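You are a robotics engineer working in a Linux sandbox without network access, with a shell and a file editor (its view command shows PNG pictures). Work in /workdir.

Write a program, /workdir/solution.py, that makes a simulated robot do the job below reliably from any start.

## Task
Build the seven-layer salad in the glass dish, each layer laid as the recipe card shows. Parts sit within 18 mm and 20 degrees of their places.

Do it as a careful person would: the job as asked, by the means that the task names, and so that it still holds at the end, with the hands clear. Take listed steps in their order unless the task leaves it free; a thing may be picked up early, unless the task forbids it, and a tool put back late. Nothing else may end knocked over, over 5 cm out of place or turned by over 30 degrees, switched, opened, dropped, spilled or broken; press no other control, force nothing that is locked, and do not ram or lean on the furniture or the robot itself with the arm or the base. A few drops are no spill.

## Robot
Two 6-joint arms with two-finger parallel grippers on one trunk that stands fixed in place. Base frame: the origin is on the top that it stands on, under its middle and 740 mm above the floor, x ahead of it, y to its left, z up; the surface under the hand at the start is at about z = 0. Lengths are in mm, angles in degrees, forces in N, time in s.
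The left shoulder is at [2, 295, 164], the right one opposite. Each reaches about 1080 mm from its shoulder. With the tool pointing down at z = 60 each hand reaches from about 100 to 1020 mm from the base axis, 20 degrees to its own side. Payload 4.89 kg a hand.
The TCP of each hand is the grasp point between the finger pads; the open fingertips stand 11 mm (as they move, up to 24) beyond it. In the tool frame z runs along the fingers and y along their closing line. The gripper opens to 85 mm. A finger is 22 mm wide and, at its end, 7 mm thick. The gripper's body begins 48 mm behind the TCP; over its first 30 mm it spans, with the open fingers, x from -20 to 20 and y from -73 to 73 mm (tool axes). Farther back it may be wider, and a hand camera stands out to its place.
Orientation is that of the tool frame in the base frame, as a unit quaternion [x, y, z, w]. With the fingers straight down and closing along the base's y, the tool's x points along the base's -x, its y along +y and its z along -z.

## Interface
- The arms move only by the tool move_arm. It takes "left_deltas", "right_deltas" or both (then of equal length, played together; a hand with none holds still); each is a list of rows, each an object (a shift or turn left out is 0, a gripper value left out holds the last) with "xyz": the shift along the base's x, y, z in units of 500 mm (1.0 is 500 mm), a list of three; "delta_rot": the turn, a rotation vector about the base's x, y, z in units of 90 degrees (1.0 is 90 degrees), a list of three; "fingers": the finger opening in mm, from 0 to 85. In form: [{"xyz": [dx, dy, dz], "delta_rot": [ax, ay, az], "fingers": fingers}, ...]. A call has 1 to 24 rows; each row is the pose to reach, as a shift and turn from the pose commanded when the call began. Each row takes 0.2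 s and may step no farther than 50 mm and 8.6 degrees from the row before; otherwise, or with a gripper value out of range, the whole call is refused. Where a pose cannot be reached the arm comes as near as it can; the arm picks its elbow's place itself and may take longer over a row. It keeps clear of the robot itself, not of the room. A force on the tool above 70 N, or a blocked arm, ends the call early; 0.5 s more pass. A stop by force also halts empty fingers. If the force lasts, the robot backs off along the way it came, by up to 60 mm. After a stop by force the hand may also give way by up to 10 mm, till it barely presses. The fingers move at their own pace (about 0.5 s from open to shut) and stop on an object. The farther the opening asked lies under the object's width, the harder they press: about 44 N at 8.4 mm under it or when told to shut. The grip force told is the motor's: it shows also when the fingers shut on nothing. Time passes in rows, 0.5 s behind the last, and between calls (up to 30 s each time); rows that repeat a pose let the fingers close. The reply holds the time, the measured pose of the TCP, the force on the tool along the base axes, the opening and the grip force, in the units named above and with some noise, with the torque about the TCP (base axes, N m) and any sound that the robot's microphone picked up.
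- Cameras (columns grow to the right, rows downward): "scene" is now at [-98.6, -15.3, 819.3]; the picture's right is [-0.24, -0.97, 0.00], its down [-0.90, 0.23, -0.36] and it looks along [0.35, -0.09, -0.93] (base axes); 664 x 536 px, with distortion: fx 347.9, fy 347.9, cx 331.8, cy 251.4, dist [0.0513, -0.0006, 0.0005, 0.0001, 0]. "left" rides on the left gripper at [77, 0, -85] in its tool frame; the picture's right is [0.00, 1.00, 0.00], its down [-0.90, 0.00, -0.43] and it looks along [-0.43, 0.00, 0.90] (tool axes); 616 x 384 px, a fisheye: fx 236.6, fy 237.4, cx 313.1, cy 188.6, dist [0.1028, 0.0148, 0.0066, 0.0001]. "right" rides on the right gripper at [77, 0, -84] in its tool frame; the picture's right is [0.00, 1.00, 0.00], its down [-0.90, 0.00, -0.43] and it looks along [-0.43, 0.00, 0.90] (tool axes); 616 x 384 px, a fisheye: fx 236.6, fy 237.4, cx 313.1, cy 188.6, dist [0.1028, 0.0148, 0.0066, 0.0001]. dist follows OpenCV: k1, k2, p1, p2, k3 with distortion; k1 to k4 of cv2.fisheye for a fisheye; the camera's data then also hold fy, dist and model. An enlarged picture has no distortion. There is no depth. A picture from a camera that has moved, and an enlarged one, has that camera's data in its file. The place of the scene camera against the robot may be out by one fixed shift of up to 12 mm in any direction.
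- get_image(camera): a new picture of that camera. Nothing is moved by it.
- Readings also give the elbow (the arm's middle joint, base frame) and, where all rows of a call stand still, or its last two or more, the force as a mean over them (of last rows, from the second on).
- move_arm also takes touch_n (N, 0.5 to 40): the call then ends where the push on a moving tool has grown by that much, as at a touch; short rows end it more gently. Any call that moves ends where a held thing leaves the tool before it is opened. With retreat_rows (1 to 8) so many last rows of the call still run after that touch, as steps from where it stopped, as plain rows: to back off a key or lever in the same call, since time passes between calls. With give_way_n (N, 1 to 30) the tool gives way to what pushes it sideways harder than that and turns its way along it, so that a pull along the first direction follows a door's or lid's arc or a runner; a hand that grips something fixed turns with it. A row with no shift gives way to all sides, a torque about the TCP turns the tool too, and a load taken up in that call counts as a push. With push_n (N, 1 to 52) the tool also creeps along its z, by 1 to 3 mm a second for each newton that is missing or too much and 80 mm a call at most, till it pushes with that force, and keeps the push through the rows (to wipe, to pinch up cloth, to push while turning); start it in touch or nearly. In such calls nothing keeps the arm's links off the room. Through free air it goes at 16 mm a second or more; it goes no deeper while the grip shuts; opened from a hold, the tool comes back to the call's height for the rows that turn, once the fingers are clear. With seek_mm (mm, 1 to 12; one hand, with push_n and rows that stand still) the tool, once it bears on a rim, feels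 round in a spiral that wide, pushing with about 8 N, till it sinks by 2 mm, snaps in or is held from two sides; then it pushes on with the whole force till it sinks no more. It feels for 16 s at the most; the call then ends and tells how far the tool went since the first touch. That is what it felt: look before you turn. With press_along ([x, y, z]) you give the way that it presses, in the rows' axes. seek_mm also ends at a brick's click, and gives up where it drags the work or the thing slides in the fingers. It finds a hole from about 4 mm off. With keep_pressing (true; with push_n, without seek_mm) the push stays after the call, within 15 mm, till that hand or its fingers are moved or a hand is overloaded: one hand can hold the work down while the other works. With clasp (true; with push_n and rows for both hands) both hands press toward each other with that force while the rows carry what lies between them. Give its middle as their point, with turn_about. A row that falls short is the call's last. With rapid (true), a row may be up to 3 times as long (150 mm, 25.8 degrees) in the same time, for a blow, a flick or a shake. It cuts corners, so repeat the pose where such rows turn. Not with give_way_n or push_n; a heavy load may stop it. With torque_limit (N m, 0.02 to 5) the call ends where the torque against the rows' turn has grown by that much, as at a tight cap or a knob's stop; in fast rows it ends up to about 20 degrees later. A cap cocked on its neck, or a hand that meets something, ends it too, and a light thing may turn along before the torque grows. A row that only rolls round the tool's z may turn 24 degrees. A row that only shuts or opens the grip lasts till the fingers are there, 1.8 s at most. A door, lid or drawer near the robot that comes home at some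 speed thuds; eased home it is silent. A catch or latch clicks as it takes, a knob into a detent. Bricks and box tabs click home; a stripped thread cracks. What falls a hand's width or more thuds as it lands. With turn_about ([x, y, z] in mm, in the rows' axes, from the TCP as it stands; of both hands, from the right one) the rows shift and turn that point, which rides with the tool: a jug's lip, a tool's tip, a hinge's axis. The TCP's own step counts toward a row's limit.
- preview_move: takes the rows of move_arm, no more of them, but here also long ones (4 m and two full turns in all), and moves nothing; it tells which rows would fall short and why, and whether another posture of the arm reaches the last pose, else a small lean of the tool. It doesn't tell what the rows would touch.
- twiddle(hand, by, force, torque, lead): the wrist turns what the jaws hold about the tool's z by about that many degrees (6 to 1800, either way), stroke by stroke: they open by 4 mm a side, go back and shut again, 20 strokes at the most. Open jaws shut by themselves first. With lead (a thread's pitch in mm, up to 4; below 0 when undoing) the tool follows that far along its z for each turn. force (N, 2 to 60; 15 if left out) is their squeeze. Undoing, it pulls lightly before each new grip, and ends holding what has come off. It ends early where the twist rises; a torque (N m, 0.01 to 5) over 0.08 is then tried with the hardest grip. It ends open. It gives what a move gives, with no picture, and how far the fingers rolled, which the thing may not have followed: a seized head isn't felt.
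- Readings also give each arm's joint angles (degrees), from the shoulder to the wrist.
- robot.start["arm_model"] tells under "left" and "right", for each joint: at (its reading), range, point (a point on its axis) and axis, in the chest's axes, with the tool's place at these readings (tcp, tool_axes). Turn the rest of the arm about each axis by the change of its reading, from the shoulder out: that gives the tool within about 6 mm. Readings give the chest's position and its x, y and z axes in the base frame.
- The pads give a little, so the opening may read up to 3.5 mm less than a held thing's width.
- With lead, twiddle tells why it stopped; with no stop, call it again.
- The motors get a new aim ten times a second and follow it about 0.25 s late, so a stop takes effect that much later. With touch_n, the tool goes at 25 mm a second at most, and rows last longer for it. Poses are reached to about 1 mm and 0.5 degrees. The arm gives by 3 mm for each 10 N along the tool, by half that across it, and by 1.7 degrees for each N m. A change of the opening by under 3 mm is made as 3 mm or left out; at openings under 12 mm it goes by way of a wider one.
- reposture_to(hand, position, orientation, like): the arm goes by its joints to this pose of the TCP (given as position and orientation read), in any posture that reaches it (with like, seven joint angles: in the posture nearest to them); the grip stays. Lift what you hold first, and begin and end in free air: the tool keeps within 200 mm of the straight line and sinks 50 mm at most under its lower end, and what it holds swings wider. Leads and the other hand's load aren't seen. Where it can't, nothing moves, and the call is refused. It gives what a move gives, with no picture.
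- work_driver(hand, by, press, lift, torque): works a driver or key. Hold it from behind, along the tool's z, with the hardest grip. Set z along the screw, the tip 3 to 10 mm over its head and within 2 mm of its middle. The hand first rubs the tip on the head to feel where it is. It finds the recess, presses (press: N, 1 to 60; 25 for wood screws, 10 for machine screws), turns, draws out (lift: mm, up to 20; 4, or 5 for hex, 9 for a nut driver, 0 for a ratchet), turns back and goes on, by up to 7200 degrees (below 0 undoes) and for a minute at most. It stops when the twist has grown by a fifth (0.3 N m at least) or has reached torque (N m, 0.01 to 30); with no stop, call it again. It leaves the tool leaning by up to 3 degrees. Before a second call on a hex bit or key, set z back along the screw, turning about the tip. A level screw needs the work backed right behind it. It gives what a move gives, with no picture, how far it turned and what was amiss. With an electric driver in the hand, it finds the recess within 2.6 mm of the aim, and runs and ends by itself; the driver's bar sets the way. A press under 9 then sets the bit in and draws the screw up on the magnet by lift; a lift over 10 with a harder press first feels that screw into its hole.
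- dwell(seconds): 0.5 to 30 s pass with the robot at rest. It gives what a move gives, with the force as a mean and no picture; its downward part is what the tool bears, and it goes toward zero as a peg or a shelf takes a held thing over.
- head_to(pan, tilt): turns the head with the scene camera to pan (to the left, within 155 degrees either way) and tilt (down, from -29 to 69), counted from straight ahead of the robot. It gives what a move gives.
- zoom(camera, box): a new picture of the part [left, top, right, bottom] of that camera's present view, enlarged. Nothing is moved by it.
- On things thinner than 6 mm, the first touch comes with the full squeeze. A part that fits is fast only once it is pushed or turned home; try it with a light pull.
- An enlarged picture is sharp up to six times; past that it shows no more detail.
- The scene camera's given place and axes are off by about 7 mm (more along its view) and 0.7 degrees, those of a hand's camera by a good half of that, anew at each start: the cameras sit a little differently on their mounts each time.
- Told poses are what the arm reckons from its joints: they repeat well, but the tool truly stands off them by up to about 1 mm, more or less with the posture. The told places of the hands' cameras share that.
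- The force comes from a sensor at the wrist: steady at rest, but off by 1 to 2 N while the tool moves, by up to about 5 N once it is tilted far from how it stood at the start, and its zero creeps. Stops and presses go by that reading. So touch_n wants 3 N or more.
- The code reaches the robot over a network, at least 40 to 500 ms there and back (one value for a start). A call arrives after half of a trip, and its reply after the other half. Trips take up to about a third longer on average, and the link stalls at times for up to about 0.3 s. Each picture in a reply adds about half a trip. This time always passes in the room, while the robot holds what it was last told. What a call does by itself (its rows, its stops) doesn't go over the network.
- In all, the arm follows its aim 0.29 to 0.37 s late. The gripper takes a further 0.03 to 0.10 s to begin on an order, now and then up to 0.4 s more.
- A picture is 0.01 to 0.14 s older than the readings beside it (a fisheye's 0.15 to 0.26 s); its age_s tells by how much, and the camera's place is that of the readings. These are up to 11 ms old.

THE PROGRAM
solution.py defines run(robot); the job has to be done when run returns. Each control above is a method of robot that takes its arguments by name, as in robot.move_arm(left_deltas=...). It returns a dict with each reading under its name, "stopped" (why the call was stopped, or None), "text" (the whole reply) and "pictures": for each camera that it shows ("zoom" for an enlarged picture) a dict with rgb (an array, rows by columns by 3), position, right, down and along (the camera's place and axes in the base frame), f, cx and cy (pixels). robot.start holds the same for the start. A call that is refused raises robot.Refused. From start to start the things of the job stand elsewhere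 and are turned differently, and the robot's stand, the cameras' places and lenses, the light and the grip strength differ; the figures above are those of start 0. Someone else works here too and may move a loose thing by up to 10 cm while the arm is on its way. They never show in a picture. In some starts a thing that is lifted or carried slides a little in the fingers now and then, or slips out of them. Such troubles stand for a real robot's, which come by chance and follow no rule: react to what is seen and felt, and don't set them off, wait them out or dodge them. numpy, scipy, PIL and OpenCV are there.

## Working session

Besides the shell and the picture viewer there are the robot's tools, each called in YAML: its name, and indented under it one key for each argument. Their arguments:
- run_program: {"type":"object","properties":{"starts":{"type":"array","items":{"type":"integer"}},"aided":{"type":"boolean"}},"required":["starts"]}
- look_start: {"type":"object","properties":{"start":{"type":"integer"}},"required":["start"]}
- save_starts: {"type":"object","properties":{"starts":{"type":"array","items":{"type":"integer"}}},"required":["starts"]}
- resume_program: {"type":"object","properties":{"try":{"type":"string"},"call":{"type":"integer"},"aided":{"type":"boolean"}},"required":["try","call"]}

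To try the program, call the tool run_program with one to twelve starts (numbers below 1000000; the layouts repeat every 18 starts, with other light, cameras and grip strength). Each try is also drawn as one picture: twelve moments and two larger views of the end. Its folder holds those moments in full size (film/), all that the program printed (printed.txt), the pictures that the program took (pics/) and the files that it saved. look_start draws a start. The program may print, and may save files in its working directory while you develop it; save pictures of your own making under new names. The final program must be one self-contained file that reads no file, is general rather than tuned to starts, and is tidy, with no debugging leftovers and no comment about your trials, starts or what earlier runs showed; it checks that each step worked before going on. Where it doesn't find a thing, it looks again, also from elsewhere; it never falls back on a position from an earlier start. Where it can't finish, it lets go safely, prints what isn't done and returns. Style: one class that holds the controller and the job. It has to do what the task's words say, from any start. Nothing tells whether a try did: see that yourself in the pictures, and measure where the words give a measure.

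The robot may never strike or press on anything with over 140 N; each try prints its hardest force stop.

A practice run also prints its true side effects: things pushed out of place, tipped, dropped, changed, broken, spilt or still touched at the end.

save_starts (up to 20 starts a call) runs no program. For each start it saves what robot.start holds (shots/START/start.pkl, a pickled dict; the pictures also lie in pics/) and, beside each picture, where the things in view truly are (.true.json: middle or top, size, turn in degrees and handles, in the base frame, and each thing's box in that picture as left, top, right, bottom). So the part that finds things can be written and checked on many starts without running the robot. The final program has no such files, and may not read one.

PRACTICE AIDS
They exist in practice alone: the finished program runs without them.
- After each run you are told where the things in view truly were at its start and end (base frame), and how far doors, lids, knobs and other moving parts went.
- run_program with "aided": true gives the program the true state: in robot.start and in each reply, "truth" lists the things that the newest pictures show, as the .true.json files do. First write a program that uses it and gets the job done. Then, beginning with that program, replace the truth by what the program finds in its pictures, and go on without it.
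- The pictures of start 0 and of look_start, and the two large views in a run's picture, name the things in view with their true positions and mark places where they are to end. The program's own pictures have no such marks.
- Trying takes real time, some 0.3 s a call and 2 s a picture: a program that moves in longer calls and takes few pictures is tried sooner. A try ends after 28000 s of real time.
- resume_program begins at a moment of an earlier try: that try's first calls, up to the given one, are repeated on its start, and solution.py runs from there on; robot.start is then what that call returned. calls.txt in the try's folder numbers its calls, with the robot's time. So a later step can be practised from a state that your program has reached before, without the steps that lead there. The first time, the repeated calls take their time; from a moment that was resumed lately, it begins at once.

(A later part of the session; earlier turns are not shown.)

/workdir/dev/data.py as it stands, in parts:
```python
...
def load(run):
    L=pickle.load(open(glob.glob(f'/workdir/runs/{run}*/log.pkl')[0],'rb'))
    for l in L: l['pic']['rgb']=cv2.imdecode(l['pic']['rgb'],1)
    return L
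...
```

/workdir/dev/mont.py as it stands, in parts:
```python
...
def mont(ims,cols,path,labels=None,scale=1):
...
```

```bash
cd /workdir; cat src/20_vision.py; cat solution.py
```

```text
# -------------------------------------------------------------------- vision

def tones(rgb):
    """Redness, blueness and brightness as logarithms, so that shade only adds to them."""
    red, green, blue = np.log(rgb.astype(np.float32) + 6).transpose(2, 0, 1)
    return np.dstack([red - green, blue - green, green])


def project(view, points, place=None):
    """The pixels of the points and their depths."""
    place = view.place if place is None else place
    seen = (np.asarray(points, float) - place[:3, 3]) @ place[:3, :3]
    depth = np.maximum(seen[..., 2], 1.0)
    return seen[..., :2] / depth[..., None] * view.focal + view.centre, depth


def sample(image, pixels, outside=None):
    pixels = np.float32(pixels)
    border = cv2.BORDER_REPLICATE if outside is None else cv2.BORDER_CONSTANT
    return cv2.remap(image, pixels[..., 0], pixels[..., 1], cv2.INTER_LINEAR, None, border, outside or 0)


def in_sight(view, pixels):
    return sample(view.clear, pixels[None], 0)[0] > 0.99


def silhouette(kind, pose, view):
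    """The points of a thing's edge that the camera sees, in the thing's own frame."""
    eye = carry(np.linalg.inv(frame(pose)), view.place[:3, 3])
    facing = ((eye[:2] - kind.outline) * kind.normals).sum(axis=1) > 0
    return np.c_[kind.outline, np.where(facing, kind.edges[1], kind.edges[0])]


def find_edges(kind, pose, view, reach):
    """Looks up to `reach` mm to both sides of the expected outline for the real edge."""
    points, matrix = silhouette(kind, pose, view), frame(pose)
    pixels, depth = project(view, carry(matrix, points))
    sideways = np.c_[kind.normals[:, ::-1] * [-1, 1], np.zeros(len(points))]
    along = project(view, carry(matrix, points + sideways))[0] - pixels
    along /= np.linalg.norm(along, axis=1, keepdims=True) + 1e-9
    out = along[:, ::-1] * [-1, 1]
    scale = view.focal / np.median(depth)
    blur = max(1.3, 0.55 * scale)
    offsets = np.arange(-int(2 * reach * scale + 6 * blur), int(2 * reach * scale + 6 * blur) + 1) / 2
    cue = view.tones @ kind.cue
    spread = min(3.0, kind.length / 50) * scale
    lines = pixels[:, None] + offsets[:, None] * out[:, None]
    profile = np.mean([sample(cue, lines + shift * spread * along[:, None]) for shift in np.linspace(-1, 1, 5)], 0)
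    taps = np.arange(-int(6 * blur), int(6 * blur) + 1) / 2
    kernel = -taps * np.exp(-0.5 * (taps / blur) ** 2)
    steps = cv2.filter2D(profile, -1, kernel[None] / kernel.clip(0).sum()) / kind.step
    merit = np.sqrt(steps.clip(0)) * np.exp(-0.5 * (offsets / (reach * scale)) ** 2)
    peaks = (steps >= np.roll(steps, 1, 1)) & (steps >= np.roll(steps, -1, 1)) & (np.abs(offsets) <= reach * scale)
    best = (merit * peaks).argmax(axis=1)
    rows = np.arange(len(points))
    shown = in_sight(view, pixels)
    weight = steps[rows, best].clip(0, 1) * peaks[rows, best] * shown
    return Record(points=points, out=out, found=lines[rows, best], weight=weight, shown=shown,
                  miss=np.abs(offsets[best]) / scale, scale=scale)


def fit(kind, pose, views, slack, reaches=(5, 3, 2), mount_slack=(0,) * 6):
    """Fits a thing's pose to its edges in the views, near `pose` by the `slack` of each value.

    With a mount_slack it also finds how the camera sits off its told place, and corrects the views.
    """
    slack = np.r_[slack, mount_slack].astype(float)
    free, start = slack > 0, np.r_[pose, np.zeros(6)]
    state, told = start.copy(), [view.place for view in views]

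    def misfit(values, edges):
        state[free] = values
        matrix, mount = frame(state[:6]), frame(state[6:])
        misses = [(values - start[free]) / slack[free]]
        for view, place, edge in zip(views, told, edges):
            pixels = project(view, carry(matrix, edge.points), place @ mount)[0]
            miss = ((pixels - edge.found) * edge.out).sum(axis=1) / edge.scale
            misses.append(edge.weight * miss / (1 + (miss / (0.2 * reach + 0.4)) ** 2) ** 0.35)
        return np.concatenate(misses)

    for reach in reaches:
        edges = [find_edges(kind, state[:6], view, reach) for view in views]
        state[free] = least_squares(misfit, state[free], args=(edges,), max_nfev=15).x
        for view, place in zip(views, told):
            view.place = place @ frame(state[6:])
    return state[:6].copy()


def support(kind, pose, view):
    """How much of the outline shows as an edge: from 0 to 1, and 0 where the colour is wrong."""
    edge = find_edges(kind, pose, view, 3)
    inner = np.vstack([np.c_[kind.outline * share, np.full(len(kind.outline), kind.edges[0])]
                       for share in (0.25, 0.5, 0.75)])
    pixels = project(view, carry(frame(pose), inner))[0]
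    pixels = pixels[in_sight(view, pixels)]
    if edge.shown.mean() < 0.3 or len(pixels) < 20:
        return 0.0
    red, blue, _ = sample(view.tones, pixels[None])[0].T
    hue, yellow = np.median(red + 0.17 * blue), -np.median(blue)
    if not (kind.hue[0] < hue < kind.hue[1] and kind.yellow[0] < yellow < kind.yellow[1]):
        return 0.0
    tolerance = max(1.5, 1.6 / edge.scale)
    return float((edge.weight * np.exp(-(edge.miss / tolerance) ** 4)).sum() / max(edge.shown.sum(), 0.6 * len(edge.shown)))


def search(kind, view, pose, radius, cell, swing=180, count=3):
    """Slides and turns the outline round `pose` on a grid; gives the likeliest poses, best first."""
    size = np.hypot(kind.length, kind.width) / 2
    half = min(swing, kind.period / 2)
    turns = np.linspace(-half, half, 2 * int(np.ceil(half / np.degrees(2 * cell / size))) + 1)
    inner, margin = int(radius / cell), int(size / cell) + 2
    axis = np.arange(-inner - margin, inner + margin + 1) * cell
    grid = np.dstack(np.meshgrid(axis + pose[0], axis + pose[1], indexing="ij"))
    scale = view.focal / project(view, pose[:3])[1]
    cue = cv2.GaussianBlur(view.tones @ kind.cue, (0, 0), max(0.7, 0.45 * cell * scale))
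    slopes, responses = {}, {}

    def response(level, heading):
        if level not in slopes:
            pixels = project(view, np.dstack([grid, np.full(grid.shape[:2], level)]))[0]
            slopes[level] = np.array(np.gradient(sample(cue, pixels))) * sample(view.clear, pixels, 0) * 2 / kind.step
        if (level, heading) not in responses:
            (slope_x, slope_y), angle = slopes[level], heading * np.pi / 12
            cos, sin = np.float32([np.cos(angle), np.sin(angle)])
            falling = -(slope_x * cos + slope_y * sin) - np.abs(slope_y * cos - slope_x * sin)
            falling = np.sqrt(falling.clip(0, 1.5))
            responses[level, heading] = 0.3 * falling + 0.7 * cv2.dilate(falling, np.ones((3, 3)))
        return responses[level, heading]

    span = 2 * inner + 1
    scores = np.zeros((len(turns), span, span), np.float32)
    for score, turn in zip(scores, turns):
        turned = pose + [0, 0, 0, turn, 0, 0]
        points = carry(frame(turned), silhouette(kind, turned, view))
        normals = kind.normals @ frame(turned)[:2, :2].T
        headings = np.rint(np.arctan2(normals[:, 1], normals[:, 0]) * 12 / np.pi).astype(int) % 24
        cells = np.rint((points[:, :2] - pose[:2]) / cell).astype(int) + margin
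        for (row, column), level, heading in zip(cells, np.rint(points[:, 2] / 3) * 3, headings):
            score += response(level, heading)[row:row + span, column:column + span]
    best, poses = scores.max(axis=0), []
    for _ in range(count):
        row, column = np.unravel_index(best.argmax(), best.shape)
        if best[row, column] < 0.25 * len(kind.outline):
            break
        poses.append(pose + [(row - inner) * cell, (column - inner) * cell, 0, turns[scores[:, row, column].argmax()], 0, 0])
        cv2.circle(best, (int(column), int(row)), max(2, int(min(kind.width, 40) * 0.6 / cell)), 0, -1)
    return poses
import numpy as np, cv2, pickle, json
from scipy.spatial.transform import Rotation as Rot
DOWN=np.diag([-1.,1.,-1.])
def tool(yaw,pitch=0,roll=0):
    return Rot.from_euler('ZYX',[yaw,pitch,roll],degrees=True).as_matrix()@DOWN
SIDE={'left':1,'right':-1}
def wrap(a,period=360): return (a+period/2)%period-period/2
def tip(w): return 11+np.sqrt(57.5**2-(37-(85-w)/2)**2)-44
class Dev:
    def __init__(s,robot):
        s.r=robot; s.last=dict(robot.start); s.log=[]; s.yaw={'left':0,'right':0}
    def upd(s,r):
        s.last.update({k:v for k,v in r.items() if k!='pictures'}); return r
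    def pose(s,h):
        R=Rot.from_quat(s.last[h+'_orientation']).as_matrix()
        e=Rot.from_matrix(R@DOWN).as_euler('ZYX',degrees=True)
        e[0]=s.yaw[h]=s.yaw[h]+wrap(e[0]-s.yaw[h])
        return np.r_[s.last[h+'_position'],e]
    def go(s,h,*way,fingers=None,step=45.,hold=1,**kw):
        a=s.pose(h); path=[]
        for w in way:
            w=np.array(list(w)+list(a[len(w):]),float)
            n=max(1,int(np.ceil(max(np.linalg.norm((w-a)[:3])/step,np.linalg.norm((w-a)[3:])/8))))
            path+=[a+(w-a)*k/n for k in range(1,n+1)]; a=w
        path+=[a]*hold
        for i in range(0,len(path),20):
            q0=s.pose(h); R0=tool(*q0[3:])
            rows=[{'xyz':list((q[:3]-q0[:3])/500),'delta_rot':list(Rot.from_matrix(tool(*q[3:])@R0.T).as_rotvec(degrees=True)/90)} for q in path[i:i+20]]
            if fingers is not None:
                for x in rows: x['fingers']=float(fingers)
            r=s.upd(s.r.move_arm(**{h+'_deltas':rows},**kw)); s.yaw[h]=path[i:i+20][-1][3]
            if r['stopped']: print('STOP',r['stopped'][:90]); return r
            if np.linalg.norm(s.pose(h)[:3]-path[i:i+20][-1][:3])>4: print('SHORT',h,a,s.pose(h),[l for l in r['text'].split('\n') if 'reach' in l]); return r
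        return r
    def look(s,c,pt,rad,tag):
        if c=='scene':
            p=robot_scene=s.r.start['pictures']['scene']; C=p['position']; A=np.array([p['right'],p['down'],p['along']])
            v=A@(np.array(pt)-C); uv=v[:2]/v[2]*p['f']+[p['cx'],p['cy']]; hw=rad/v[2]*p['f']; W,H=664,536
        else:
            q=s.pose(c); R=tool(*q[3:]); C=q[:3]+R@[77,0,-85]; A=np.array([[0,1,0],[-.9,0,-.43],[-.43,0,.9]])@R.T
            p=s.r.start['pictures'][c]
            v=A@(np.array(pt)-C); th=np.arctan2(np.hypot(*v[:2]),v[2]); uv=v[:2]/max(np.hypot(*v[:2]),1e-6)*th*(1+.1*th*th)*p['f']+[p['cx'],p['cy']]; hw=np.arctan(rad/np.linalg.norm(v))*p['f']; H,W=p['rgb'].shape[:2]
        box=[max(0,uv[0]-hw),max(0,uv[1]-hw),min(W,uv[0]+hw),min(H,uv[1]+hw)]
        r=s.upd(s.r.zoom(camera=c,box=[int(b) for b in box])); p=r['pictures']['zoom']
        s.log.append(dict(tag=tag,cam=c,box=box,pic={k:(cv2.imencode('.png',v)[1] if k=='rgb' else v) for k,v in p.items()},truth=r.get('truth'),last={k:v for k,v in s.last.items() if k not in('pictures','truth','text','arm_model')}))
        return r['truth']
def near(T,name,p):
    c=[t for t in T if t['name']==name]
    return min(c,key=lambda t:np.linalg.norm(np.array(t['centre'][:2])-p[:2])) if c else None
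REC=[('iceberg slab',0,0,0,4),('cauliflower slice',-36,0,0,24),('cauliflower slice',36,0,0,24),('onion slice',-36,0,0,36),('onion slice',36,0,0,36),
('celery stick',0,17,0,45),('celery stick',0,-17,0,45),('pea pod',-42,0,90,57),('pea pod',0,0,90,57),('pea pod',42,0,90,57),('cheddar slice',0,0,0,68),('bacon rasher',0,17,0,76),('bacon rasher',0,-17,0,76)]
def home(h): return [330,300*SIDE[h],230,-20*SIDE[h],0,0]
def run(robot):
    d=Dev(robot)
    try: job(d)
    finally: pickle.dump(d.log,open('log.pkl','wb'))
def job(d):
    for h,g in SIDE.items():
        q=d.pose(h); d.go(h,[q[0],q[1],max(q[2],330)],[380,280*g,330,-15*g])
    for h,g in SIDE.items(): d.go(h,[220,170*g,300,-45*g],[0,160*g,300,-85*g],[-250,220*g,300,-125*g])
    T=[]
    for pt in ([300,300,0],[300,0,0],[300,-300,0],[100,250,0]): T+=d.look('scene',pt,230,'survey')
    T+=d.look('scene',[300,0,0],600,'survey_all')
    T=list({(t['name'],tuple(t['centre'])):t for t in T}.values())
    dish=[t for t in T if t['name']=='glass dish'][0]; D=np.array(dish['centre'],float)
    for h,g in SIDE.items():
        d.go(h,[0,160*g,300,-85*g],[220,170*g,300,-45*g])
        for yaw,pitch,roll in ((45,0,0),(-15,15,0),(-75,0,15),(-135,-15,0)):
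            R=tool(yaw*g,pitch,roll); C=D+[0,0,40]-230*R@[-.3,0,.95]
            d.go(h,[*(C-R@[77,0,-85]),yaw*g,pitch,roll]); d.look(h,D+[0,0,30],140,'calib')
        d.go(h,home(h))
    for name,px,py,pa,pz in REC:
        c=[t for t in T if t['name']==name]; t=max(c,key=lambda t:t['centre'][0]); T.remove(t)
        P=np.array(t['centre'],float); h='left' if P[1]>D[1] else 'right'; g=SIDE[h]
        if np.hypot(P[0]-60,P[1]-420*g)<255: print('skip',t); continue
        for dy in (-55,55):
            d.go(h,[P[0]+50,P[1]+dy,150,0,0,0],fingers=85); t=near(d.look(h,P,130,'look '+name),name,P) or t
        if np.linalg.norm(t['centre']-P)>3: print('MOVED',name,P,t['centre'])
        P=np.array(t['centre'],float); L,W,H=t['size']; a=t['yaw']
        if name=='pea pod': L,W,a=W,L,a+90
        off=0
        if name in('onion slice','cauliflower slice'): off=wrap(dish['yaw']-a,180); W=58
        yaw=wrap(a+off+20*g,180)-20*g; op=min(85,W+22)
        d.go(h,[P[0],P[1],P[2]+65,yaw],fingers=op); t=near(d.look(h,P,100,'pre '+name),name,P) or t
        if np.linalg.norm(t['centre']-P)>3: print('MOVED2',name,P,t['centre']); P=np.array(t['centre'],float); d.go(h,[P[0],P[1],P[2]+65,yaw])
        depth=min(H-1.5,8) if H<12 else 8
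        z=P[2]+H/2-depth+tip(W)
        d.go(h,[P[0],P[1],z],step=20); r=d.go(h,fingers=W-9,hold=3)
        w=r[h+'_width']; print(name,'tilt',t['tilt'],'width',w,'force',r[h+'_finger_force'],r[h+'_contact_force'])
        d.go(h,[P[0],P[1],z+20],[P[0],P[1],150],step=30); q=d.pose(h)
        t=near(d.look(h,q[:3]-[0,0,15],90,'held '+name),name,q[:3])
        ca,sa=np.cos(np.radians(dish['yaw'])),np.sin(np.radians(dish['yaw']))
        G=D[:2]+[ca*px-sa*py,sa*px+ca*py]; gy=wrap(dish['yaw']+pa+40*g,180)-40*g
        d.go(h,[*G,150,gy]); TT=d.look(h,D+[0,0,40],140,'over '+name); q=d.pose(h)
        t=near(TT,name,q[:3]); nd=near(TT,'glass dish',D)
        if np.linalg.norm(nd['centre']-D)>2: print('DISH MOVED',D,nd)
        rel=np.array(t['centre'])-q[:3]; print('  in hand',rel.round(1),t['tilt'],wrap(t['yaw']-q[3],180).round())
        zp=pz+H/2-rel[2]; zz=max(zp-3,59 if W>40 else 0)
        d.go(h,[*(G-rel[:2]),zz+12]); r=d.go(h,[*(G-rel[:2]),zz],step=3,touch_n=3); print('  laid at',d.pose(h)[2].round(1),'plan',zp.round(1),r[h+'_contact_force'])
        d.go(h,fingers=w+7,hold=2); d.go(h,[*(G-rel[:2]),110],step=20)
        R=tool(gy); 
        d.go(h,[*(D[:2]-(R@[55,0,0])[:2]),170]); TT=d.look(h,D+[0,0,20],130,'after '+name)
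        t=near(TT,name,G); nd=near(TT,'glass dish',D); print('  result',(np.array(t['centre'][:2])-G).round(1),t['foot_top_z'],t['tilt'],wrap(t['yaw']-dish['yaw'],180),'dish',nd['centre'],nd['yaw'],d.last['time_s'])
        dish=nd; D=np.array(dish['centre'],float)
        d.go(h,home(h))
        if name in('celery stick','pea pod'): d.look('scene',D,130,'sceneafter '+name)
    d.look('scene',D,130,'sceneafter end')
```

```bash
cd /workdir/dev; for f in mont.py data.py vt.py t1.py t2.py base.py; do echo "#### $f"; cat $f; done
```

```text
#### mont.py
import cv2,numpy as np
def mont(ims,cols,path,labels=None,scale=1):
    ims=[cv2.resize(i,None,fx=scale,fy=scale,interpolation=cv2.INTER_AREA) if scale!=1 else i for i in ims]
    H=max(i.shape[0] for i in ims);W=max(i.shape[1] for i in ims)
    rows=(len(ims)+cols-1)//cols
    o=np.zeros((rows*H,cols*W,3),np.uint8)
    for k,i in enumerate(ims):
        if i.ndim==2: i=np.dstack([i]*3)
        y,x=k//cols*H,k%cols*W
        o[y:y+i.shape[0],x:x+i.shape[1]]=i[:,:,::-1]
        if labels is not None: cv2.putText(o,str(labels[k]),(x+3,y+14),0,0.45,(255,255,0),1)
    cv2.imwrite(path,o)
#### data.py
import pickle,cv2,numpy as np,glob
def load(run):
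    L=pickle.load(open(glob.glob(f'/workdir/runs/{run}*/log.pkl')[0],'rb'))
    for l in L: l['pic']['rgb']=cv2.imdecode(l['pic']['rgb'],1)
    return L
def proj(p,X):
    v=(X-p['position'])@np.array([p['right'],p['down'],p['along']]).T
    xy=v[...,:2]/v[...,2:]
    if p.get('model')=='fisheye':
        r=np.linalg.norm(xy,axis=-1,keepdims=True); t=np.arctan(r); k=p['dist']
        xy=xy/np.maximum(r,1e-9)*t*(1+k[0]*t**2+k[1]*t**4+k[2]*t**6+k[3]*t**8)
    elif p.get('model')=='radial':
        r2=(xy**2).sum(-1,keepdims=True); k=p['dist']; xy=xy*(1+k[0]*r2+k[1]*r2**2)
    return xy*[p['f'],p.get('fy',p['f'])]+[p['cx'],p['cy']]
def objortho(p,t,z,hw,hh,s):
    a=np.radians(t['yaw']); u,v=np.meshgrid(np.arange(-hw,hw,1/s),-np.arange(-hh,hh,1/s))
    X=np.dstack([t['centre'][0]+u*np.cos(a)-v*np.sin(a),t['centre'][1]+u*np.sin(a)+v*np.cos(a),np.full_like(u,z)])
    uv=proj(p,X).astype(np.float32)
    return cv2.remap(p['rgb'],uv[...,0],uv[...,1],cv2.INTER_LINEAR)
#### vt.py
import sys,time; sys.path.insert(0,'/workdir/dev'); from mont import *; from data import *
exec(open('/workdir/src/10_head.py').read()+open('/workdir/src/20_vision.py').read())
np.set_printoptions(precision=1,suppress=True,linewidth=200)
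KIND={'iceberg slab':LETTUCE,'cauliflower slice':CAULIFLOWER,'onion slice':ONION,'celery stick':CELERY,'pea pod':PEA,'cheddar slice':CHEDDAR,'bacon rasher':BACON,'glass dish':DISH,'prep board':BOARD,'recipe card':CARD}
def tpose(t):
    y=t['yaw']+(90 if t['name'] in('pea pod','recipe card') else 0)
    return np.r_[t['centre'],y,0,0].astype(float)
def mkview(l,white,mount=np.eye(4)):
    p=l['pic']; T=np.eye(4); R=np.c_[p['right'],p['down'],p['along']]; T[:3,:3]=Rotation.from_matrix(R).as_matrix(); T[:3,3]=p['position']
    return Record(tones=tones(p['rgb'])-np.float32([*white,0]),place=T@mount,focal=p['f'],centre=np.array([p['cx'],p['cy']]),clear=np.ones(p['rgb'].shape[:2],np.float32),rgb=p['rgb'])
def draw(im,kind,pose,view,col=(255,0,255),edges=True):
    e=find_edges(kind,pose,view,3)
    for q,w in zip(project(view,carry(frame(pose),e.points))[0],e.weight): cv2.circle(im,tuple((q*8).astype(int).tolist()),12,col if w>.5 else (0,120,255),-1,cv2.LINE_AA,3)
    return im
#### t1.py
from vt import *
L=load('007'); WH=dict(scene=(.116,-.243),left=(.109,-.28),right=(.122,-.28))
M={}
for cam in ('left','right'):
    V=[mkview(l,WH[cam]) for l in L if l['tag']=='calib' and l['cam']==cam]; t0=time.time(); told=V[0].place
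    ps=[search(DISH,v,np.array([300,0,40,-80,0,0.]),30,1.5,20,1)[0] for v in V]; print(np.array(ps),time.time()-t0)
    p=fit(DISH,np.median(ps,0),V,(20,20,0,10,0,0),(8,5,3,2,1.5),(4,4,4,.5,.5,.5)); M[cam]=np.linalg.inv(told)@V[0].place
    np.set_printoptions(precision=2); print(cam,p,pose_of(M[cam]),[round(support(DISH,p,v),2) for v in V],time.time()-t0)
    for v in V: print('   ',fit(DISH,p,[v],(20,20,20,10,5,5)))
np.set_printoptions(precision=1)
ims=[]
for i,l in enumerate(L):
    if l['tag'].startswith('look') and L[i+1]['tag']==l['tag']:
        name=l['tag'][5:]; k=KIND[name]; V=[mkview(x,WH[l['cam']],M[l['cam']]) for x in L[i:i+2]]
        hp=np.array(l['last'][l['cam']+'_position'])+[-50,55,0]
        t=min([t for t in L[i+1]['truth'] if t['name']==name],key=lambda t:np.linalg.norm(np.array(t['centre'][:2])-hp[:2])); tp=tpose(t); t0=time.time()
        p0=tp+[8,-9,0,7,0,0]; p0[2]=12+k.height/2-2
        c=search(k,V[0],p0,35,1.0,180 if k is CAULIFLOWER else 25,1)[0]
        p=fit(k,c,V,(20,20,10,20 if k.period else 0,20,20),(8,5,3,2,1.5))
        print(f'{name:18s}',(p-tp)[:3],f'{wrap(p[3]-tp[3],k.period or 1e-6):.1f}',p[4:],'tilt',t['tilt'],[round(support(k,p,v),2) for v in V],f'{time.time()-t0:.1f}s')
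        ims.append(draw(V[1].rgb.copy(),k,p,V[1])[100:520,100:520])
mont(ims,5,'/workdir/tmp/a.png',scale=.9)
#### t2.py
from vt import *
import os,json
def white(v):
    g=np.dstack(np.meshgrid(np.arange(80,480,8.),np.arange(-450,450,8.),[0.]))
    X=np.stack(np.meshgrid(np.arange(80,480,8.),np.arange(-450,450,8.),[0.]),-1).reshape(-1,3)
    px=project(v,X)[0]; t=sample(v.tones,px[None])[0][in_sight(v,px)]
    t=t[t[:,2]>np.percentile(t[:,2],60)]
    return np.median(t[:,:2],0)
def survey(V):
    out={}
    for k,n in ((DISH,1),(BOARD,2),(CARD,1),(LETTUCE,1),(CAULIFLOWER,2),(ONION,2),(CELERY,2),(PEA,3),(CHEDDAR,1),(BACON,2)):
        c=[]
        for v,(x,y,r) in V:
            p0=np.array([x,y,k.height/2+(0 if k in(DISH,BOARD) else 9),0,0,0.]); cell=2.5; sw=180
            if k is CARD: p0=np.array([560,0,133,0,-60,0.]); cell=5; r=200; sw=20
            if k is BOARD: cell=4
            for p in search(k,v,p0,r,cell,sw,n+3):
                p=fit(k,p,[v],(20,20,0,20 if k.period else 0,3 if k is CARD else 0,0),(5,3) if k not in (CARD,BOARD) else (12,6,3))
                c.append((support(k,p,v),p))
        c.sort(key=lambda a:-a[0]); keep=[]
        for s,p in c:
            if all(np.linalg.norm((p-q)[:2])>k.width*.8 for _,q in keep): keep.append((s,p))
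        out[k.name]=keep
    return out
def report(tag,out,T):
    s=f'{tag:5}'
    for name,k in KIND.items():
        tp=[tpose(t) for t in T if t['name']==name]; good=[];bad=[0]
        for sc,p in out[k.name]:
            d=min([np.linalg.norm((p-q)[:2]) for q in tp]+[999])
            (good if d<(60 if k is CARD else 28) else bad).append(sc)
        s+=f" {k.name[:4]} "+'/'.join(f'{g*100:.0f}' for g in good)+f'({len(tp)})'+(f'!{max(bad)*100:.0f}' if max(bad)>.3 else '')
    print(s)
if __name__=='__main__':
    L=load('007'); V=[mkview(l,(0,0)) for l in L[:5]]; w=white(V[4]); print(w.tolist())
    V=[mkview(l,w) for l in L[:5]]; t0=time.time()
    o=survey([(V[4],(230,0,520))]); report('all',o,L[4]['truth']); print(time.time()-t0,o['card'][0])
    report('tiles',survey([(V[0],(300,300,230)),(V[1],(300,0,230)),(V[2],(300,-300,230)),(V[3],(100,250,230))]),L[4]['truth'])
    for s in sorted(map(int,os.listdir('/workdir/shots')))[16::2]:
        d=pickle.load(open(f'/workdir/shots/{s}/start.pkl','rb')); p=dict(d['pictures']['scene']); T=json.load(open(f'/workdir/shots/{s}/pics/000_scene.true.json'))['things']
        K=np.array([[p['f'],0,p['cx']],[0,p['fy'],p['cy']],[0,0,1]]); p['rgb']=cv2.undistort(p['rgb'],K,p['dist'])
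        v=mkview(dict(pic=p),(0,0)); v=mkview(dict(pic=p),white(v))
        o=survey([(v,(230,0,520))]); report(s,o,T)
#### base.py
import numpy as np, cv2, pickle, json
from scipy.spatial.transform import Rotation as Rot
DOWN=np.diag([-1.,1.,-1.])
def tool(yaw,pitch=0,roll=0):
    return Rot.from_euler('z',yaw,degrees=True).as_matrix()@Rot.from_euler('yx',[pitch,roll],degrees=True).as_matrix()@DOWN
class Dev:
    def __init__(s,robot):
        s.r=robot; s.last=dict(robot.start); s.n=0; s.log=[]
    def upd(s,r):
        s.last.update({k:v for k,v in r.items() if k!='pictures'}); return r
    def pose(s,h):
        return np.array(s.last[h+'_position'],float),Rot.from_quat(s.last[h+'_orientation']).as_matrix()
    def go(s,h,p=None,R=None,fingers=None,step=35.,**kw):
        while True:
            p0,R0=s.pose(h)
            p1=p0 if p is None else np.array(p,float); R1=R0 if R is None else R
            rv=Rot.from_matrix(R1@R0.T).as_rotvec(degrees=True)
            n=max(1,int(np.ceil(max(np.linalg.norm(p1-p0)/step,np.linalg.norm(rv)/8))))
            rows=[{'xyz':list((p1-p0)*k/n/500),'delta_rot':list(rv*k/n/90)} for k in range(1,min(n,24)+1)]
            if fingers is not None:
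                for x in rows: x['fingers']=fingers
            r=s.upd(s.r.move_arm(**{h+'_deltas':rows},**kw))
            if r['stopped']: print('STOP',r['stopped'])
            if n<=24 or r['stopped']: break
        e=np.linalg.norm(s.pose(h)[0]-p1)
        if e>3 and not r['stopped']: print('SHORT',h,p1,s.pose(h)[0],r['text'])
        return r
    def pic(s,c,box=None,tag=''):
        r=s.r.get_image(camera=c) if box is None else s.r.zoom(camera=c,box=box)
        s.upd(r); p=list(r['pictures'].values())[0]; s.n+=1
        s.log.append(dict(tag=tag,cam=c,pic=p,truth=r.get('truth'),last={k:v for k,v in s.last.items() if k not in('pictures','truth')}))
        return p
    def save(s): pickle.dump(s.log,open('log.pkl','wb'))
```

View /workdir/start0/pics/000_scene.png

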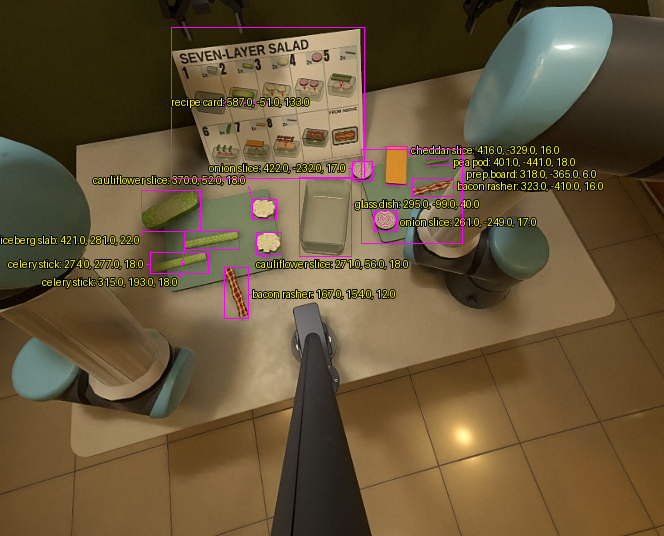

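```bash
cd /workdir/dev; cat > v1.py <<'E'
from vt import *
L=load('007')
print([(i,l['tag'],l['cam']) for i,l in enumerate(L)])
mont([L[i]['pic']['rgb'] for i in (0,1,2,3,4)],3,'/workdir/tmp/a.png',scale=.9)
E
python3 v1.py; cat ../runs/007_start3/printed.txt | head -70; ls ../runs/007_start3; cat stats.py
```

```text
[(0, 'survey', 'scene'), (1, 'survey', 'scene'), (2, 'survey', 'scene'), (3, 'survey', 'scene'), (4, 'survey_all', 'scene'), (5, 'calib', 'left'), (6, 'calib', 'left'), (7, 'calib', 'left'), (8, 'calib', 'left'), (9, 'calib', 'right'), (10, 'calib', 'right'), (11, 'calib', 'right'), (12, 'calib', 'right'), (13, 'look iceberg slab', 'left'), (14, 'look iceberg slab', 'left'), (15, 'pre iceberg slab', 'left'), (16, 'held iceberg slab', 'left'), (17, 'over iceberg slab', 'left'), (18, 'after iceberg slab', 'left'), (19, 'look cauliflower slice', 'left'), (20, 'look cauliflower slice', 'left'), (21, 'pre cauliflower slice', 'left'), (22, 'held cauliflower slice', 'left'), (23, 'over cauliflower slice', 'left'), (24, 'after cauliflower slice', 'left'), (25, 'look cauliflower slice', 'left'), (26, 'look cauliflower slice', 'left'), (27, 'pre cauliflower slice', 'left'), (28, 'held cauliflower slice', 'left'), (29, 'over cauliflower slice', 'left'), (30, 'after cauliflower slice', 'left'), (31, 'look onion slice', 'right'), (32, 'look onion slice', 'right'), (33, 'pre onion slice', 'right'), (34, 'held onion slice', 'right'), (35, 'over onion slice', 'right'), (36, 'after onion slice', 'right'), (37, 'look onion slice', 'right'), (38, 'look onion slice', 'right'), (39, 'pre onion slice', 'right'), (40, 'held onion slice', 'right'), (41, 'over onion slice', 'right'), (42, 'after onion slice', 'right'), (43, 'look celery stick', 'left'), (44, 'look celery stick',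 'left'), (45, 'pre celery stick', 'left'), (46, 'held celery stick', 'left'), (47, 'over celery stick', 'left'), (48, 'after celery stick', 'left'), (49, 'sceneafter celery stick', 'scene'), (50, 'look pea pod', 'right'), (51, 'look pea pod', 'right'), (52, 'pre pea pod', 'right'), (53, 'held pea pod', 'right'), (54, 'over pea pod', 'right'), (55, 'after pea pod', 'right'), (56, 'sceneafter pea pod', 'scene'), (57, 'look cheddar slice', 'right'), (58, 'look cheddar slice', 'right'), (59, 'pre cheddar slice', 'right'), (60, 'held cheddar slice', 'right'), (61, 'over cheddar slice', 'right'), (62, 'after cheddar slice', 'right'), (63, 'look bacon rasher', 'right'), (64, 'look bacon rasher', 'right'), (65, 'pre bacon rasher', 'right'), (66, 'held bacon rasher', 'right'), (67, 'over bacon rasher', 'right'), (68, 'after bacon rasher', 'right'), (69, 'look bacon rasher', 'left'), (70, 'look bacon rasher', 'left'), (71, 'pre bacon rasher', 'left'), (72, 'held bacon rasher', 'left'), (73, 'over bacon rasher', 'left'), (74, 'after bacon rasher', 'left'), (75, 'sceneafter end', 'scene')]
iceberg slab tilt 10 width 56.4 force 19.0 [0.2, -0.2, 3.8]
  in hand [  0.    0.2 -22.2] 10 0.0
  laid at 59.4 plan 36.2 [-0.2, 0.1, -0.7]
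  result [0. 1.] [6.0, 26.0] 0 -1.0 dish [289.0, 5.0, 40.0] -90.0 85.8
cauliflower slice tilt 0 width 49.2 force 0.1 [0.1, 0.1, 0.7]
  in hand [  -0.3  112.6 -131.9] 0 -71.0
  laid at 158.9 plan 161.9 [0.4, 0.2, 0.5]
  result [  0. 112.] [12.0, 24.0] 0 -71.0 dish [289.0, 5.0, 40.0] -90.0 116.4
cauliflower slice tilt 0 width 56.8 force 18.0 [-0.1, -0.5, 1.1]
  in hand [ -0.3   1.3 -18.4] 0 -71.0
  laid at 58.9 plan 48.4 [0.7, 0.2, -0.7]
  result [ 0. -1.] [26.0, 38.0] 0 -71.0 dish [289.0, 5.0, 40.0] -90.0 147.2
onion slice tilt 21 width 50.2 force 1.8 [-0.3, 1.1, 7.9]
  in hand [  45.8 -194.5 -132.8] 0 -25.0
SHORT right [ 2.43200000e+02  2.35500000e+02  1.82300000e+02  9.00001719e+01
 -2.43121633e-01 -8.10410578e-02] [ 2.46600000e+02  2.21900000e+02  1.80200000e+02  9.00000573e+01
 -8.10406525e-02 -8.10407335e-02] ['right hand out of reach, approached as far as the arm can: row 5 (row 5: the arm would meet the other arm; short by 15.0 mm and 0.0 degrees)']
SHORT right [ 2.43200000e+02  2.35500000e+02  1.70300000e+02  9.00000573e+01
 -8.10406525e-02 -8.10407335e-02] [ 2.46700000e+02  2.21500000e+02  1.80200000e+02  9.00001719e+01
 -2.43121633e-01 -8.10410578e-02] ['right hand out of reach, approached as far as the arm can: row 2 (row 2: the arm would meet the other arm; short by 6.0 mm and 0.0 degrees)']
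  laid at 180.2 plan 173.3 [1.0, 0.5, 0.8]
SHORT right [ 2.43200000e+02  2.35500000e+02  1.10000000e+02  9.00001719e+01
 -2.43121633e-01 -8.10410578e-02] [ 2.46800000e+02  2.21600000e+02  1.78800000e+02  9.00001719e+01
 -2.43121633e-01 -8.10410578e-02] ['right hand out of reach, approached as far as the arm can: row 1 (row 1: the arm would meet the other arm; short by 17.0 mm and 0.0 degrees)']
  result [  46. -194.] [12.0, 21.0] 0 -25.0 dish [289.0, 5.0, 40.0] -90.0 177.5
MOVED onion slice [ 330. -154.   17.] [335.0, -153.0, 17.0]
onion slice tilt 0 width 52.5 force 8.3 [0.5, -0.2, 1.3]
  in hand [  0.1   0.3 -16.6] 0 -26.0
  laid at 59.3 plan 57.1 [0.8, 0.8, 1.6]
  result [0. 0.] [38.0, 47.0] 0 -26.0 dish [289.0, 5.0, 40.0] -90.0 207.9
celery stick tilt 0 width 18.5 force 20.4 [-0.4, 0.1, 0.5]
  in hand [ -0.1  -0.7 -22.6] 0 0.0
STOP stopped in row 5 (left hand): the force on the tool changed by as much as was asked; the c
  laid at 75.3 plan 73.6 [-0.2, 0.9, 1.3]
  result [3. 2.] [26.0, 71.0] 18 3.0 dish [289.0, 5.0, 40.0] -90.0 238.3
skip {'name': 'celery stick', 'centre': [273.0, 312.0, 18.0], 'size': [132.0, 21.0, 12.0], 'yaw': -89.0, 'tilt': 0, 'foot_top_z': [12.0, 24.0]}
MOVED pea pod [ 270. -219.   18.] [274.0, -217.0, 18.0]
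pea pod tilt 0 width 15.2 force 14.4 [0.7, 0.5, 0.9]
  in hand [  0.7  -0.1 -22.3] 0 -90.0
  laid at 82.1 plan 84.8 [0.6, 0.5, 1.0]
  result [-2.  4.] [20.0, 63.0] 29 5.0 dish [289.0, 5.0, 40.0] -90.0 269.9
skip {'name': 'pea pod', 'centre': [245.0, -297.0, 18.0], 'size': [16.0, 70.0, 11.0], 'yaw': -89.0, 'tilt': 0, 'foot_top_z': [12.0, 23.0]}
skip {'name': 'pea pod', 'centre': [226.0, -389.0, 18.0], 'size': [16.0, 70.0, 11.0], 'yaw': 71.0, 'tilt': 0, 'foot_top_z': [12.0, 23.0]}
MOVED cheddar slice [ 437. -322.   15.] [465.0, -331.0, 4.0]
SHORT right [ 4.65800000e+02 -3.31200000e+02  2.39000000e+01  8.88645845e+01
 -1.55641988e-01  6.49860944e-01] [ 4.64000000e+02 -3.31300000e+02  2.75000000e+01  8.88650933e+01
 -7.54147669e-02  5.68027239e-01] []
cheddar slice tilt 0 width 54.5 force 8.6 [-7.7, 1.3, 20.9]
SHORT right [ 4.65000000e+02 -3.31000000e+02  1.50000000e+02  8.88650933e+01
 -7.54147669e-02  5.68027239e-01] [ 4.66000000e+02 -3.30400000e+02  1.43700000e+02  8.87851272e+01
 -7.83988119e-02  2.43781135e-01] []
  in hand [ 195.8 -336.1 -145.9] 0 -0.0
SHORT right [9.32000000e+01 3.41100000e+02 2.26900000e+02 9.01622526e+01
 8.06962896e-02 2.43236014e-01] [1.63500000e+02 2.19800000e+02 1.99600000e+02 9.03243352e+01
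 2.42890436e-01 8.17281629e-02] ['right hand out of reach, approached as far as the arm can: row 6 (row 6: the arm would meet the other arm; short by 11.0 mm and 0.0 degrees)']
SHORT right [9.32000000e+01 3.41100000e+02 2.14900000e+02 9.03243352e+01
 2.42890436e-01 8.17281629e-02] [ 1.64000000e+02  2.19300000e+02  1.99600000e+02  9.03241613e+01
 -4.58500118e-04  1.62080008e-01] ['right hand out of reach, approached as far as the arm can: row 2 (row 2: the arm would meet the other arm; short by 6.0 mm and 0.0 degrees)']
  laid at 199.6 plan 217.9 [0.4, 0.3, -0.2]
SHORT right [ 9.32000000e+01  3.41100000e+02  1.10000000e+02  9.03241613e+01
 -4.58500118e-04  1.62080008e-01] [ 1.64000000e+02  2.19300000e+02  1.99600000e+02  9.03241613e+01
 -4.58500118e-04  1.62080008e-01] ['right hand out of reach, approached as far as the arm can: row 1 (row 1: the arm would meet the other arm; short by 19.0 mm and 0.0 degrees)']
  result [ 196. -336.] [0.0, 8.0] 0 0.0 dish [289.0, 5.0, 40.0] -90.0 305.5
MOVED bacon rasher [ 324. -304.   16.] [348.0, -305.0, 16.0]
bacon rasher tilt 0 width 18.8 force 18.9 [1.3, 0.6, 0.7]
  in hand [ -0.4  -0.1 -21.6] 0 0.0
  laid at 98.0 plan 101.6 [0.4, 0.9, 0.1]
  result [-5.  8.] [36.0, 61.0] 8 0.0 dish [289.0, 5.0, 40.0] -90.0 336.0
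bacon rasher tilt 0 width 19.5 force 19.6 [-0.2, 0.5, 0.2]
  in hand [ -0.7  -0.2 -22.5] 0 0.0
calls.txt
film
film.png
log.pkl
pics
printed.txt
solution.py
import sys; sys.path.insert(0,'/workdir/dev'); from mont import *; from data import *
import json,os
def samples(p,T):
    out={}
    im=cv2.GaussianBlur(p['rgb'].astype(np.float32),(0,0),0.7)
    def add(name,t,u,v,z):
        a=np.radians(t['yaw']); X=np.c_[t['centre'][0]+u*np.cos(a)-v*np.sin(a),t['centre'][1]+u*np.sin(a)+v*np.cos(a),np.full_like(u,z)]
        uv=proj(p,X); ok=(uv>2).all(1)&(uv[:,0]<im.shape[1]-3)&(uv[:,1]<im.shape[0]-3)
        out.setdefault(name,[]).append(im[uv[ok,1].astype(int),uv[ok,0].astype(int)])
    for t in T:
        n=t['name'].split()[0]; L,W,H=t['size']; r=np.random.rand(2,150)-.5
        if n=='recipe': continue
        if n=='glass':
            add('glass',t,r[0]*120,r[1]*50,30); continue
        if n=='prep': add('board',t,r[0]*250,r[1]*200,12); continue
        add(n,t,r[0]*max(L*.8-8,4),r[1]*max(W*.8-10,4),t['centre'][2]+H/3)
    r=np.random.rand(2,150)-.5
    add('table',dict(centre=[130,-50,0],yaw=0),r[0]*40,r[1]*300,0)
    return {k:np.vstack(v) for k,v in out.items()}
COL=dict(table=(200,200,200),board=(0,160,160),glass=(90,90,255),iceberg=(0,255,0),celery=(200,255,0),pea=(0,130,0),cauliflower=(255,255,255),onion=(255,0,255),cheddar=(255,150,0),bacon=(255,0,0))
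def plot(S,ref):
    o=np.zeros((640,640,3),np.uint8)
    for g in np.arange(-2.5,2.01,.25):
        cv2.line(o,(int(240+g*300),0),(int(240+g*300),640),(45,45,45)); cv2.line(o,(0,int(140-g*300)),(640,int(140-g*300)),(45,45,45))
    pts=[]
    for k,v in S.items():
        l=np.log(v+6); u=np.c_[l[:,0]-l[:,1],l[:,2]-l[:,1]]-ref
        pts+=[(a,b,k) for a,b in u]
    np.random.shuffle(pts)
    for a,b,k in pts: cv2.circle(o,(int(240+a*300),int(140-b*300)),0,COL[k],-1)
    return o
if __name__=='__main__':
    L=load('007'); ims=[]
    for cam in ('scene','left','right'):
        S={}
        for l in L:
            if l['cam']==cam and l['tag'].split()[0] in('survey','look','calib','pre'):
                for k,v in samples(l['pic'],l['truth']).items(): S.setdefault(k,[]).append(v)
        S={k:np.vstack(v) for k,v in S.items()}
        l=np.log(S['table']+6); ref=np.median(np.c_[l[:,0]-l[:,1],l[:,2]-l[:,1]],0); print(cam,ref)
        ims.append(plot(S,ref))
    mont(ims,3,'tmp/a.png')
    for s in sorted(map(int,os.listdir('shots')))[10:30]:
        d=pickle.load(open(f'shots/{s}/start.pkl','rb')); T=json.load(open(f'shots/{s}/pics/000_scene.true.json'))['things']
        S=samples(d['pictures']['scene'],[t for t in T if 'box' in t])
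        c={k:np.median(np.log((v[:,[0,2]]+6)/(v[:,[1]]+6)),0) for k,v in S.items()}
        print(f'{s:5d}',c['table'].round(2),' '.join(f"{k[:3]} {(c[k]-c['table'])[0]:+.2f},{(c[k]-c['table'])[1]:+.2f}" for k in COL if k in c and k!='table'))
```

View /workdir/tmp/a.png

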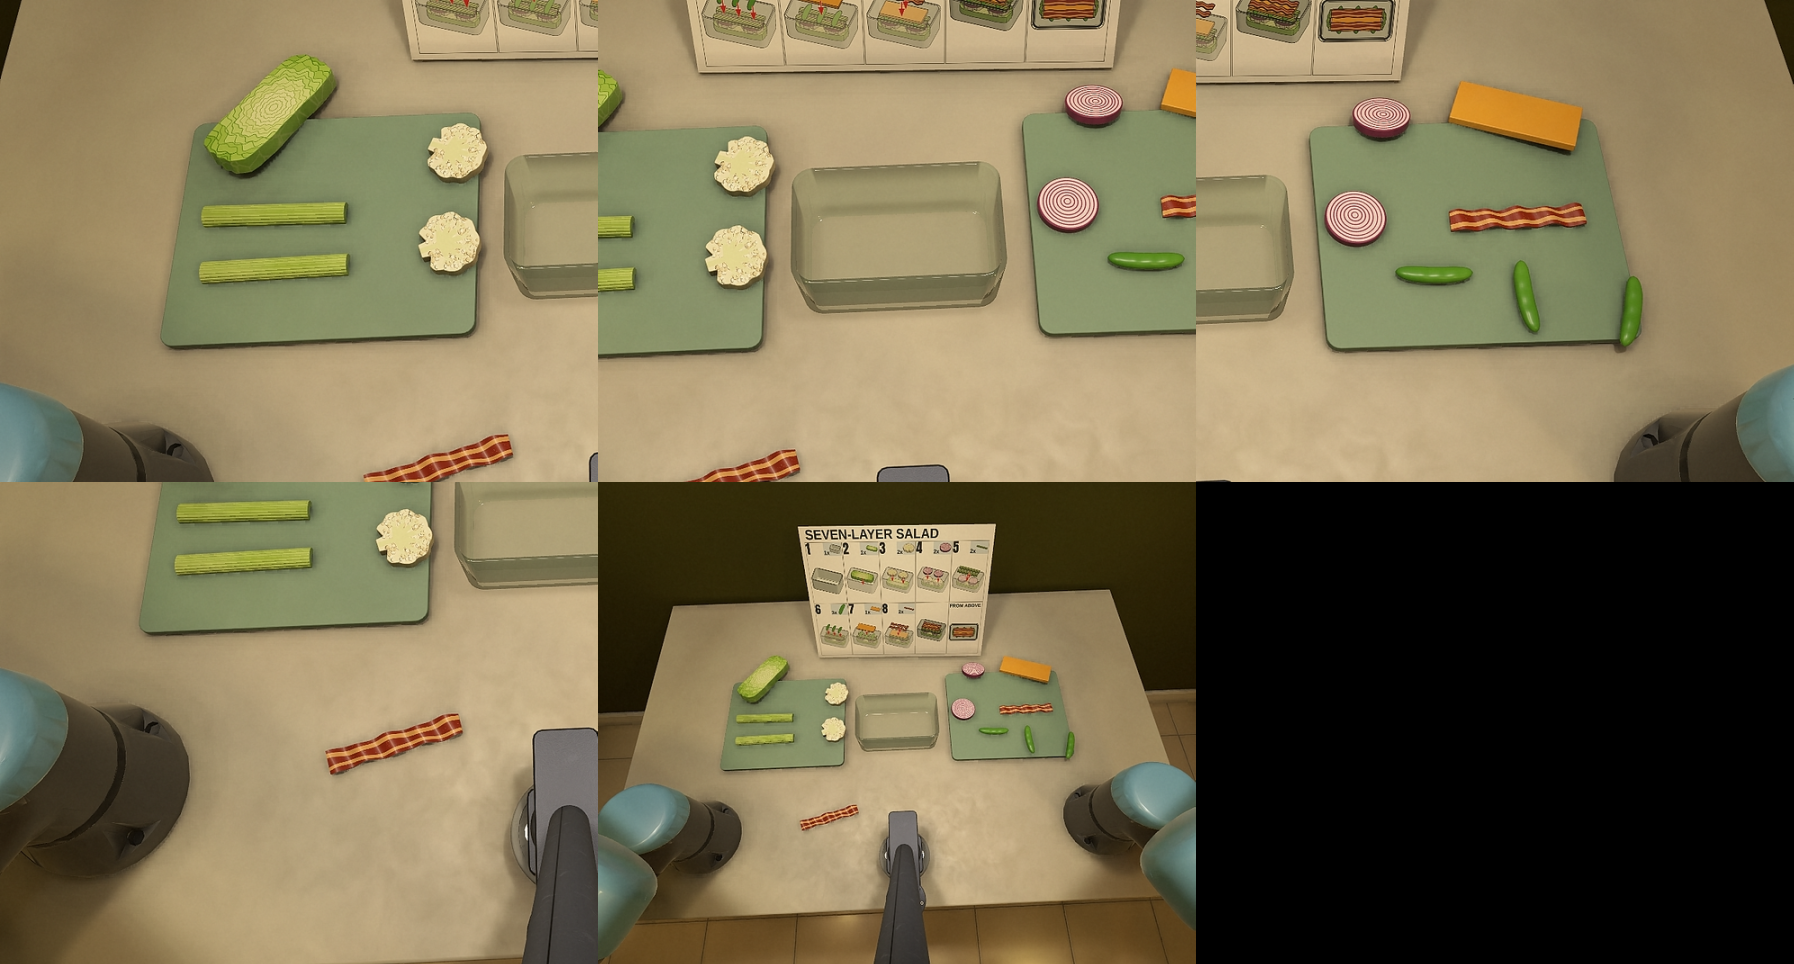

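```bash
cd /workdir/dev; cat > v1.py <<'E'
from vt import *
L=load('007')
mont([L[i]['pic']['rgb'] for i in (15,16,17,18,27,28,29,30,45,46,47,48,52,53,54,55,71,72,73,74)],4,'/workdir/tmp/a.png',scale=.62)
E
python3 v1.py; sed -n 1,40p ../runs/007_start3/calls.txt | cut -c1-200; python3 -c "
import pickle,json
d=pickle.load(open('/workdir/shots/0/start.pkl','rb')); print(d.keys()); print(json.dumps(d['arm_model'])[:3000]); print({k:(v if k!='rgb' else v.shape) for k,v in d['pictures']['left'].items()})"
```

```text
1 2.2 s move_arm
2 4.6 s move_arm
3 9.0 s move_arm
4 13.4 s move_arm
5 13.8 s zoom
6 14.3 s zoom
7 14.8 s zoom
8 15.4 s zoom
9 15.9 s zoom
10 19.4 s move_arm
11 23.0 s move_arm
12 23.4 s zoom
13 26.3 s move_arm
14 26.7 s zoom
15 29.6 s move_arm
16 29.9 s zoom
17 32.9 s move_arm
18 33.3 s zoom
19 37.6 s move_arm
20 41.0 s move_arm
21 44.6 s move_arm
22 45.0 s zoom
23 47.9 s move_arm
24 48.3 s zoom
25 51.2 s move_arm
26 51.6 s zoom
27 54.6 s move_arm
28 54.9 s zoom
29 59.3 s move_arm
30 61.4 s move_arm
31 61.7 s zoom
32 63.7 s move_arm
33 64.0 s zoom
34 66.4 s move_arm
35 66.8 s zoom
36 68.7 s move_arm
37 71.2 s move_arm
38 73.2 s move_arm
39 73.5 s zoom
40 76.5 s move_arm
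dict_keys(['stopped', 'text', 'time_s', 'left_position', 'left_orientation', 'left_contact_force', 'left_wrist_torque', 'left_width', 'left_finger_force', 'left_joint angles', 'left_elbow', 'right_position', 'right_orientation', 'right_contact_force', 'right_wrist_torque', 'right_width', 'right_finger_force', 'right_joint angles', 'right_elbow', 'chest position', 'chest axes', 'head pan, tilt', 'pictures', 'arm_model'])
{"left": {"at": [24.61, 16.47, 0.0, 68.05, 84.42, 89.97, 24.62], "range": [[-170.0, 170.0], [-95.0, 112.0], [0.0, 0.0], [2.0, 164.0], [-66.0, 273.0], [-170.0, 170.0], [-175.0, 175.0]], "point": [[60.0, 420.0, 0.0], [2.5, 294.5, 0.0], [2.5, 294.5, 0.0], [166.7, 363.4, 407.6], [521.4, 200.9, 445.0], [468.5, 85.5, 445.0], [559.3, 43.8, 344.8]], "axis": [[0.0, 0.0, -1.0], [0.4165, 0.9092, 0.0], [0.0, 0.0, 0.0], [0.4165, 0.9092, 0.0], [-0.4165, -0.9092, 0.0], [0.9092, -0.4165, -0.0017], [0.0018, -0.0002, 1.0]], "slides": [false, false, false, false, false, false, false], "tcp": [559.0, 43.9, 202.8], "tool_axes": [[-1.0, -0.0002, 0.0018], [-0.0002, 1.0, 0.0002], [-0.0018, 0.0002, -1.0]]}, "right": {"at": [-28.41, -6.09, 0.0, 101.33, 95.16, 89.96, -28.33], "range": [[-170.0, 170.0], [-95.0, 112.0], [0.0, 0.0], [2.0, 164.0], [-66.0, 273.0], [-170.0, 170.0], [-175.0, 175.0]], "point": [[60.0, -420.0, 0.0], [125.6, -298.6, 0.0], [125.6, -298.6, 0.0], [23.7, -392.4, 422.6], [367.0, -578.1, 386.8], [427.4, -466.4, 386.8], [515.3, -513.8, 286.7]], "axis": [[0.0, 0.0, 1.0], [0.4757, 0.8796, 0.0], [0.0, 0.0, 0.0], [0.4757, 0.8796, 0.0], [-0.4757, -0.8796, 0.0], [-0.8796, 0.4757, 0.0014], [-0.0009, 0.0012, -1.0]], "slides": [false, false, false, false, false, false, false], "tcp": [515.2, -513.7, 144.6], "tool_axes": [[-1.0, 0.0013, 0.0009], [0.0013, 1.0, 0.0012], [-0.0009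, 0.0012, -1.0]]}}
{'position': array([481.9,  43.8, 450.7]), 'right': array([-0.0035,  1.    ,  0.0011]), 'down': array([0.904 , 0.0027, 0.4276]), 'along': array([ 0.4276,  0.0026, -0.904 ]), 'f': 236.6, 'cx': 313.1, 'cy': 188.6, 'fy': 237.4, 'dist': array([1.028e-01, 1.480e-02, 6.600e-03, 1.000e-04]), 'model': 'fisheye', 'age_s': 0.155, 'rgb': (384, 616, 3)}
```

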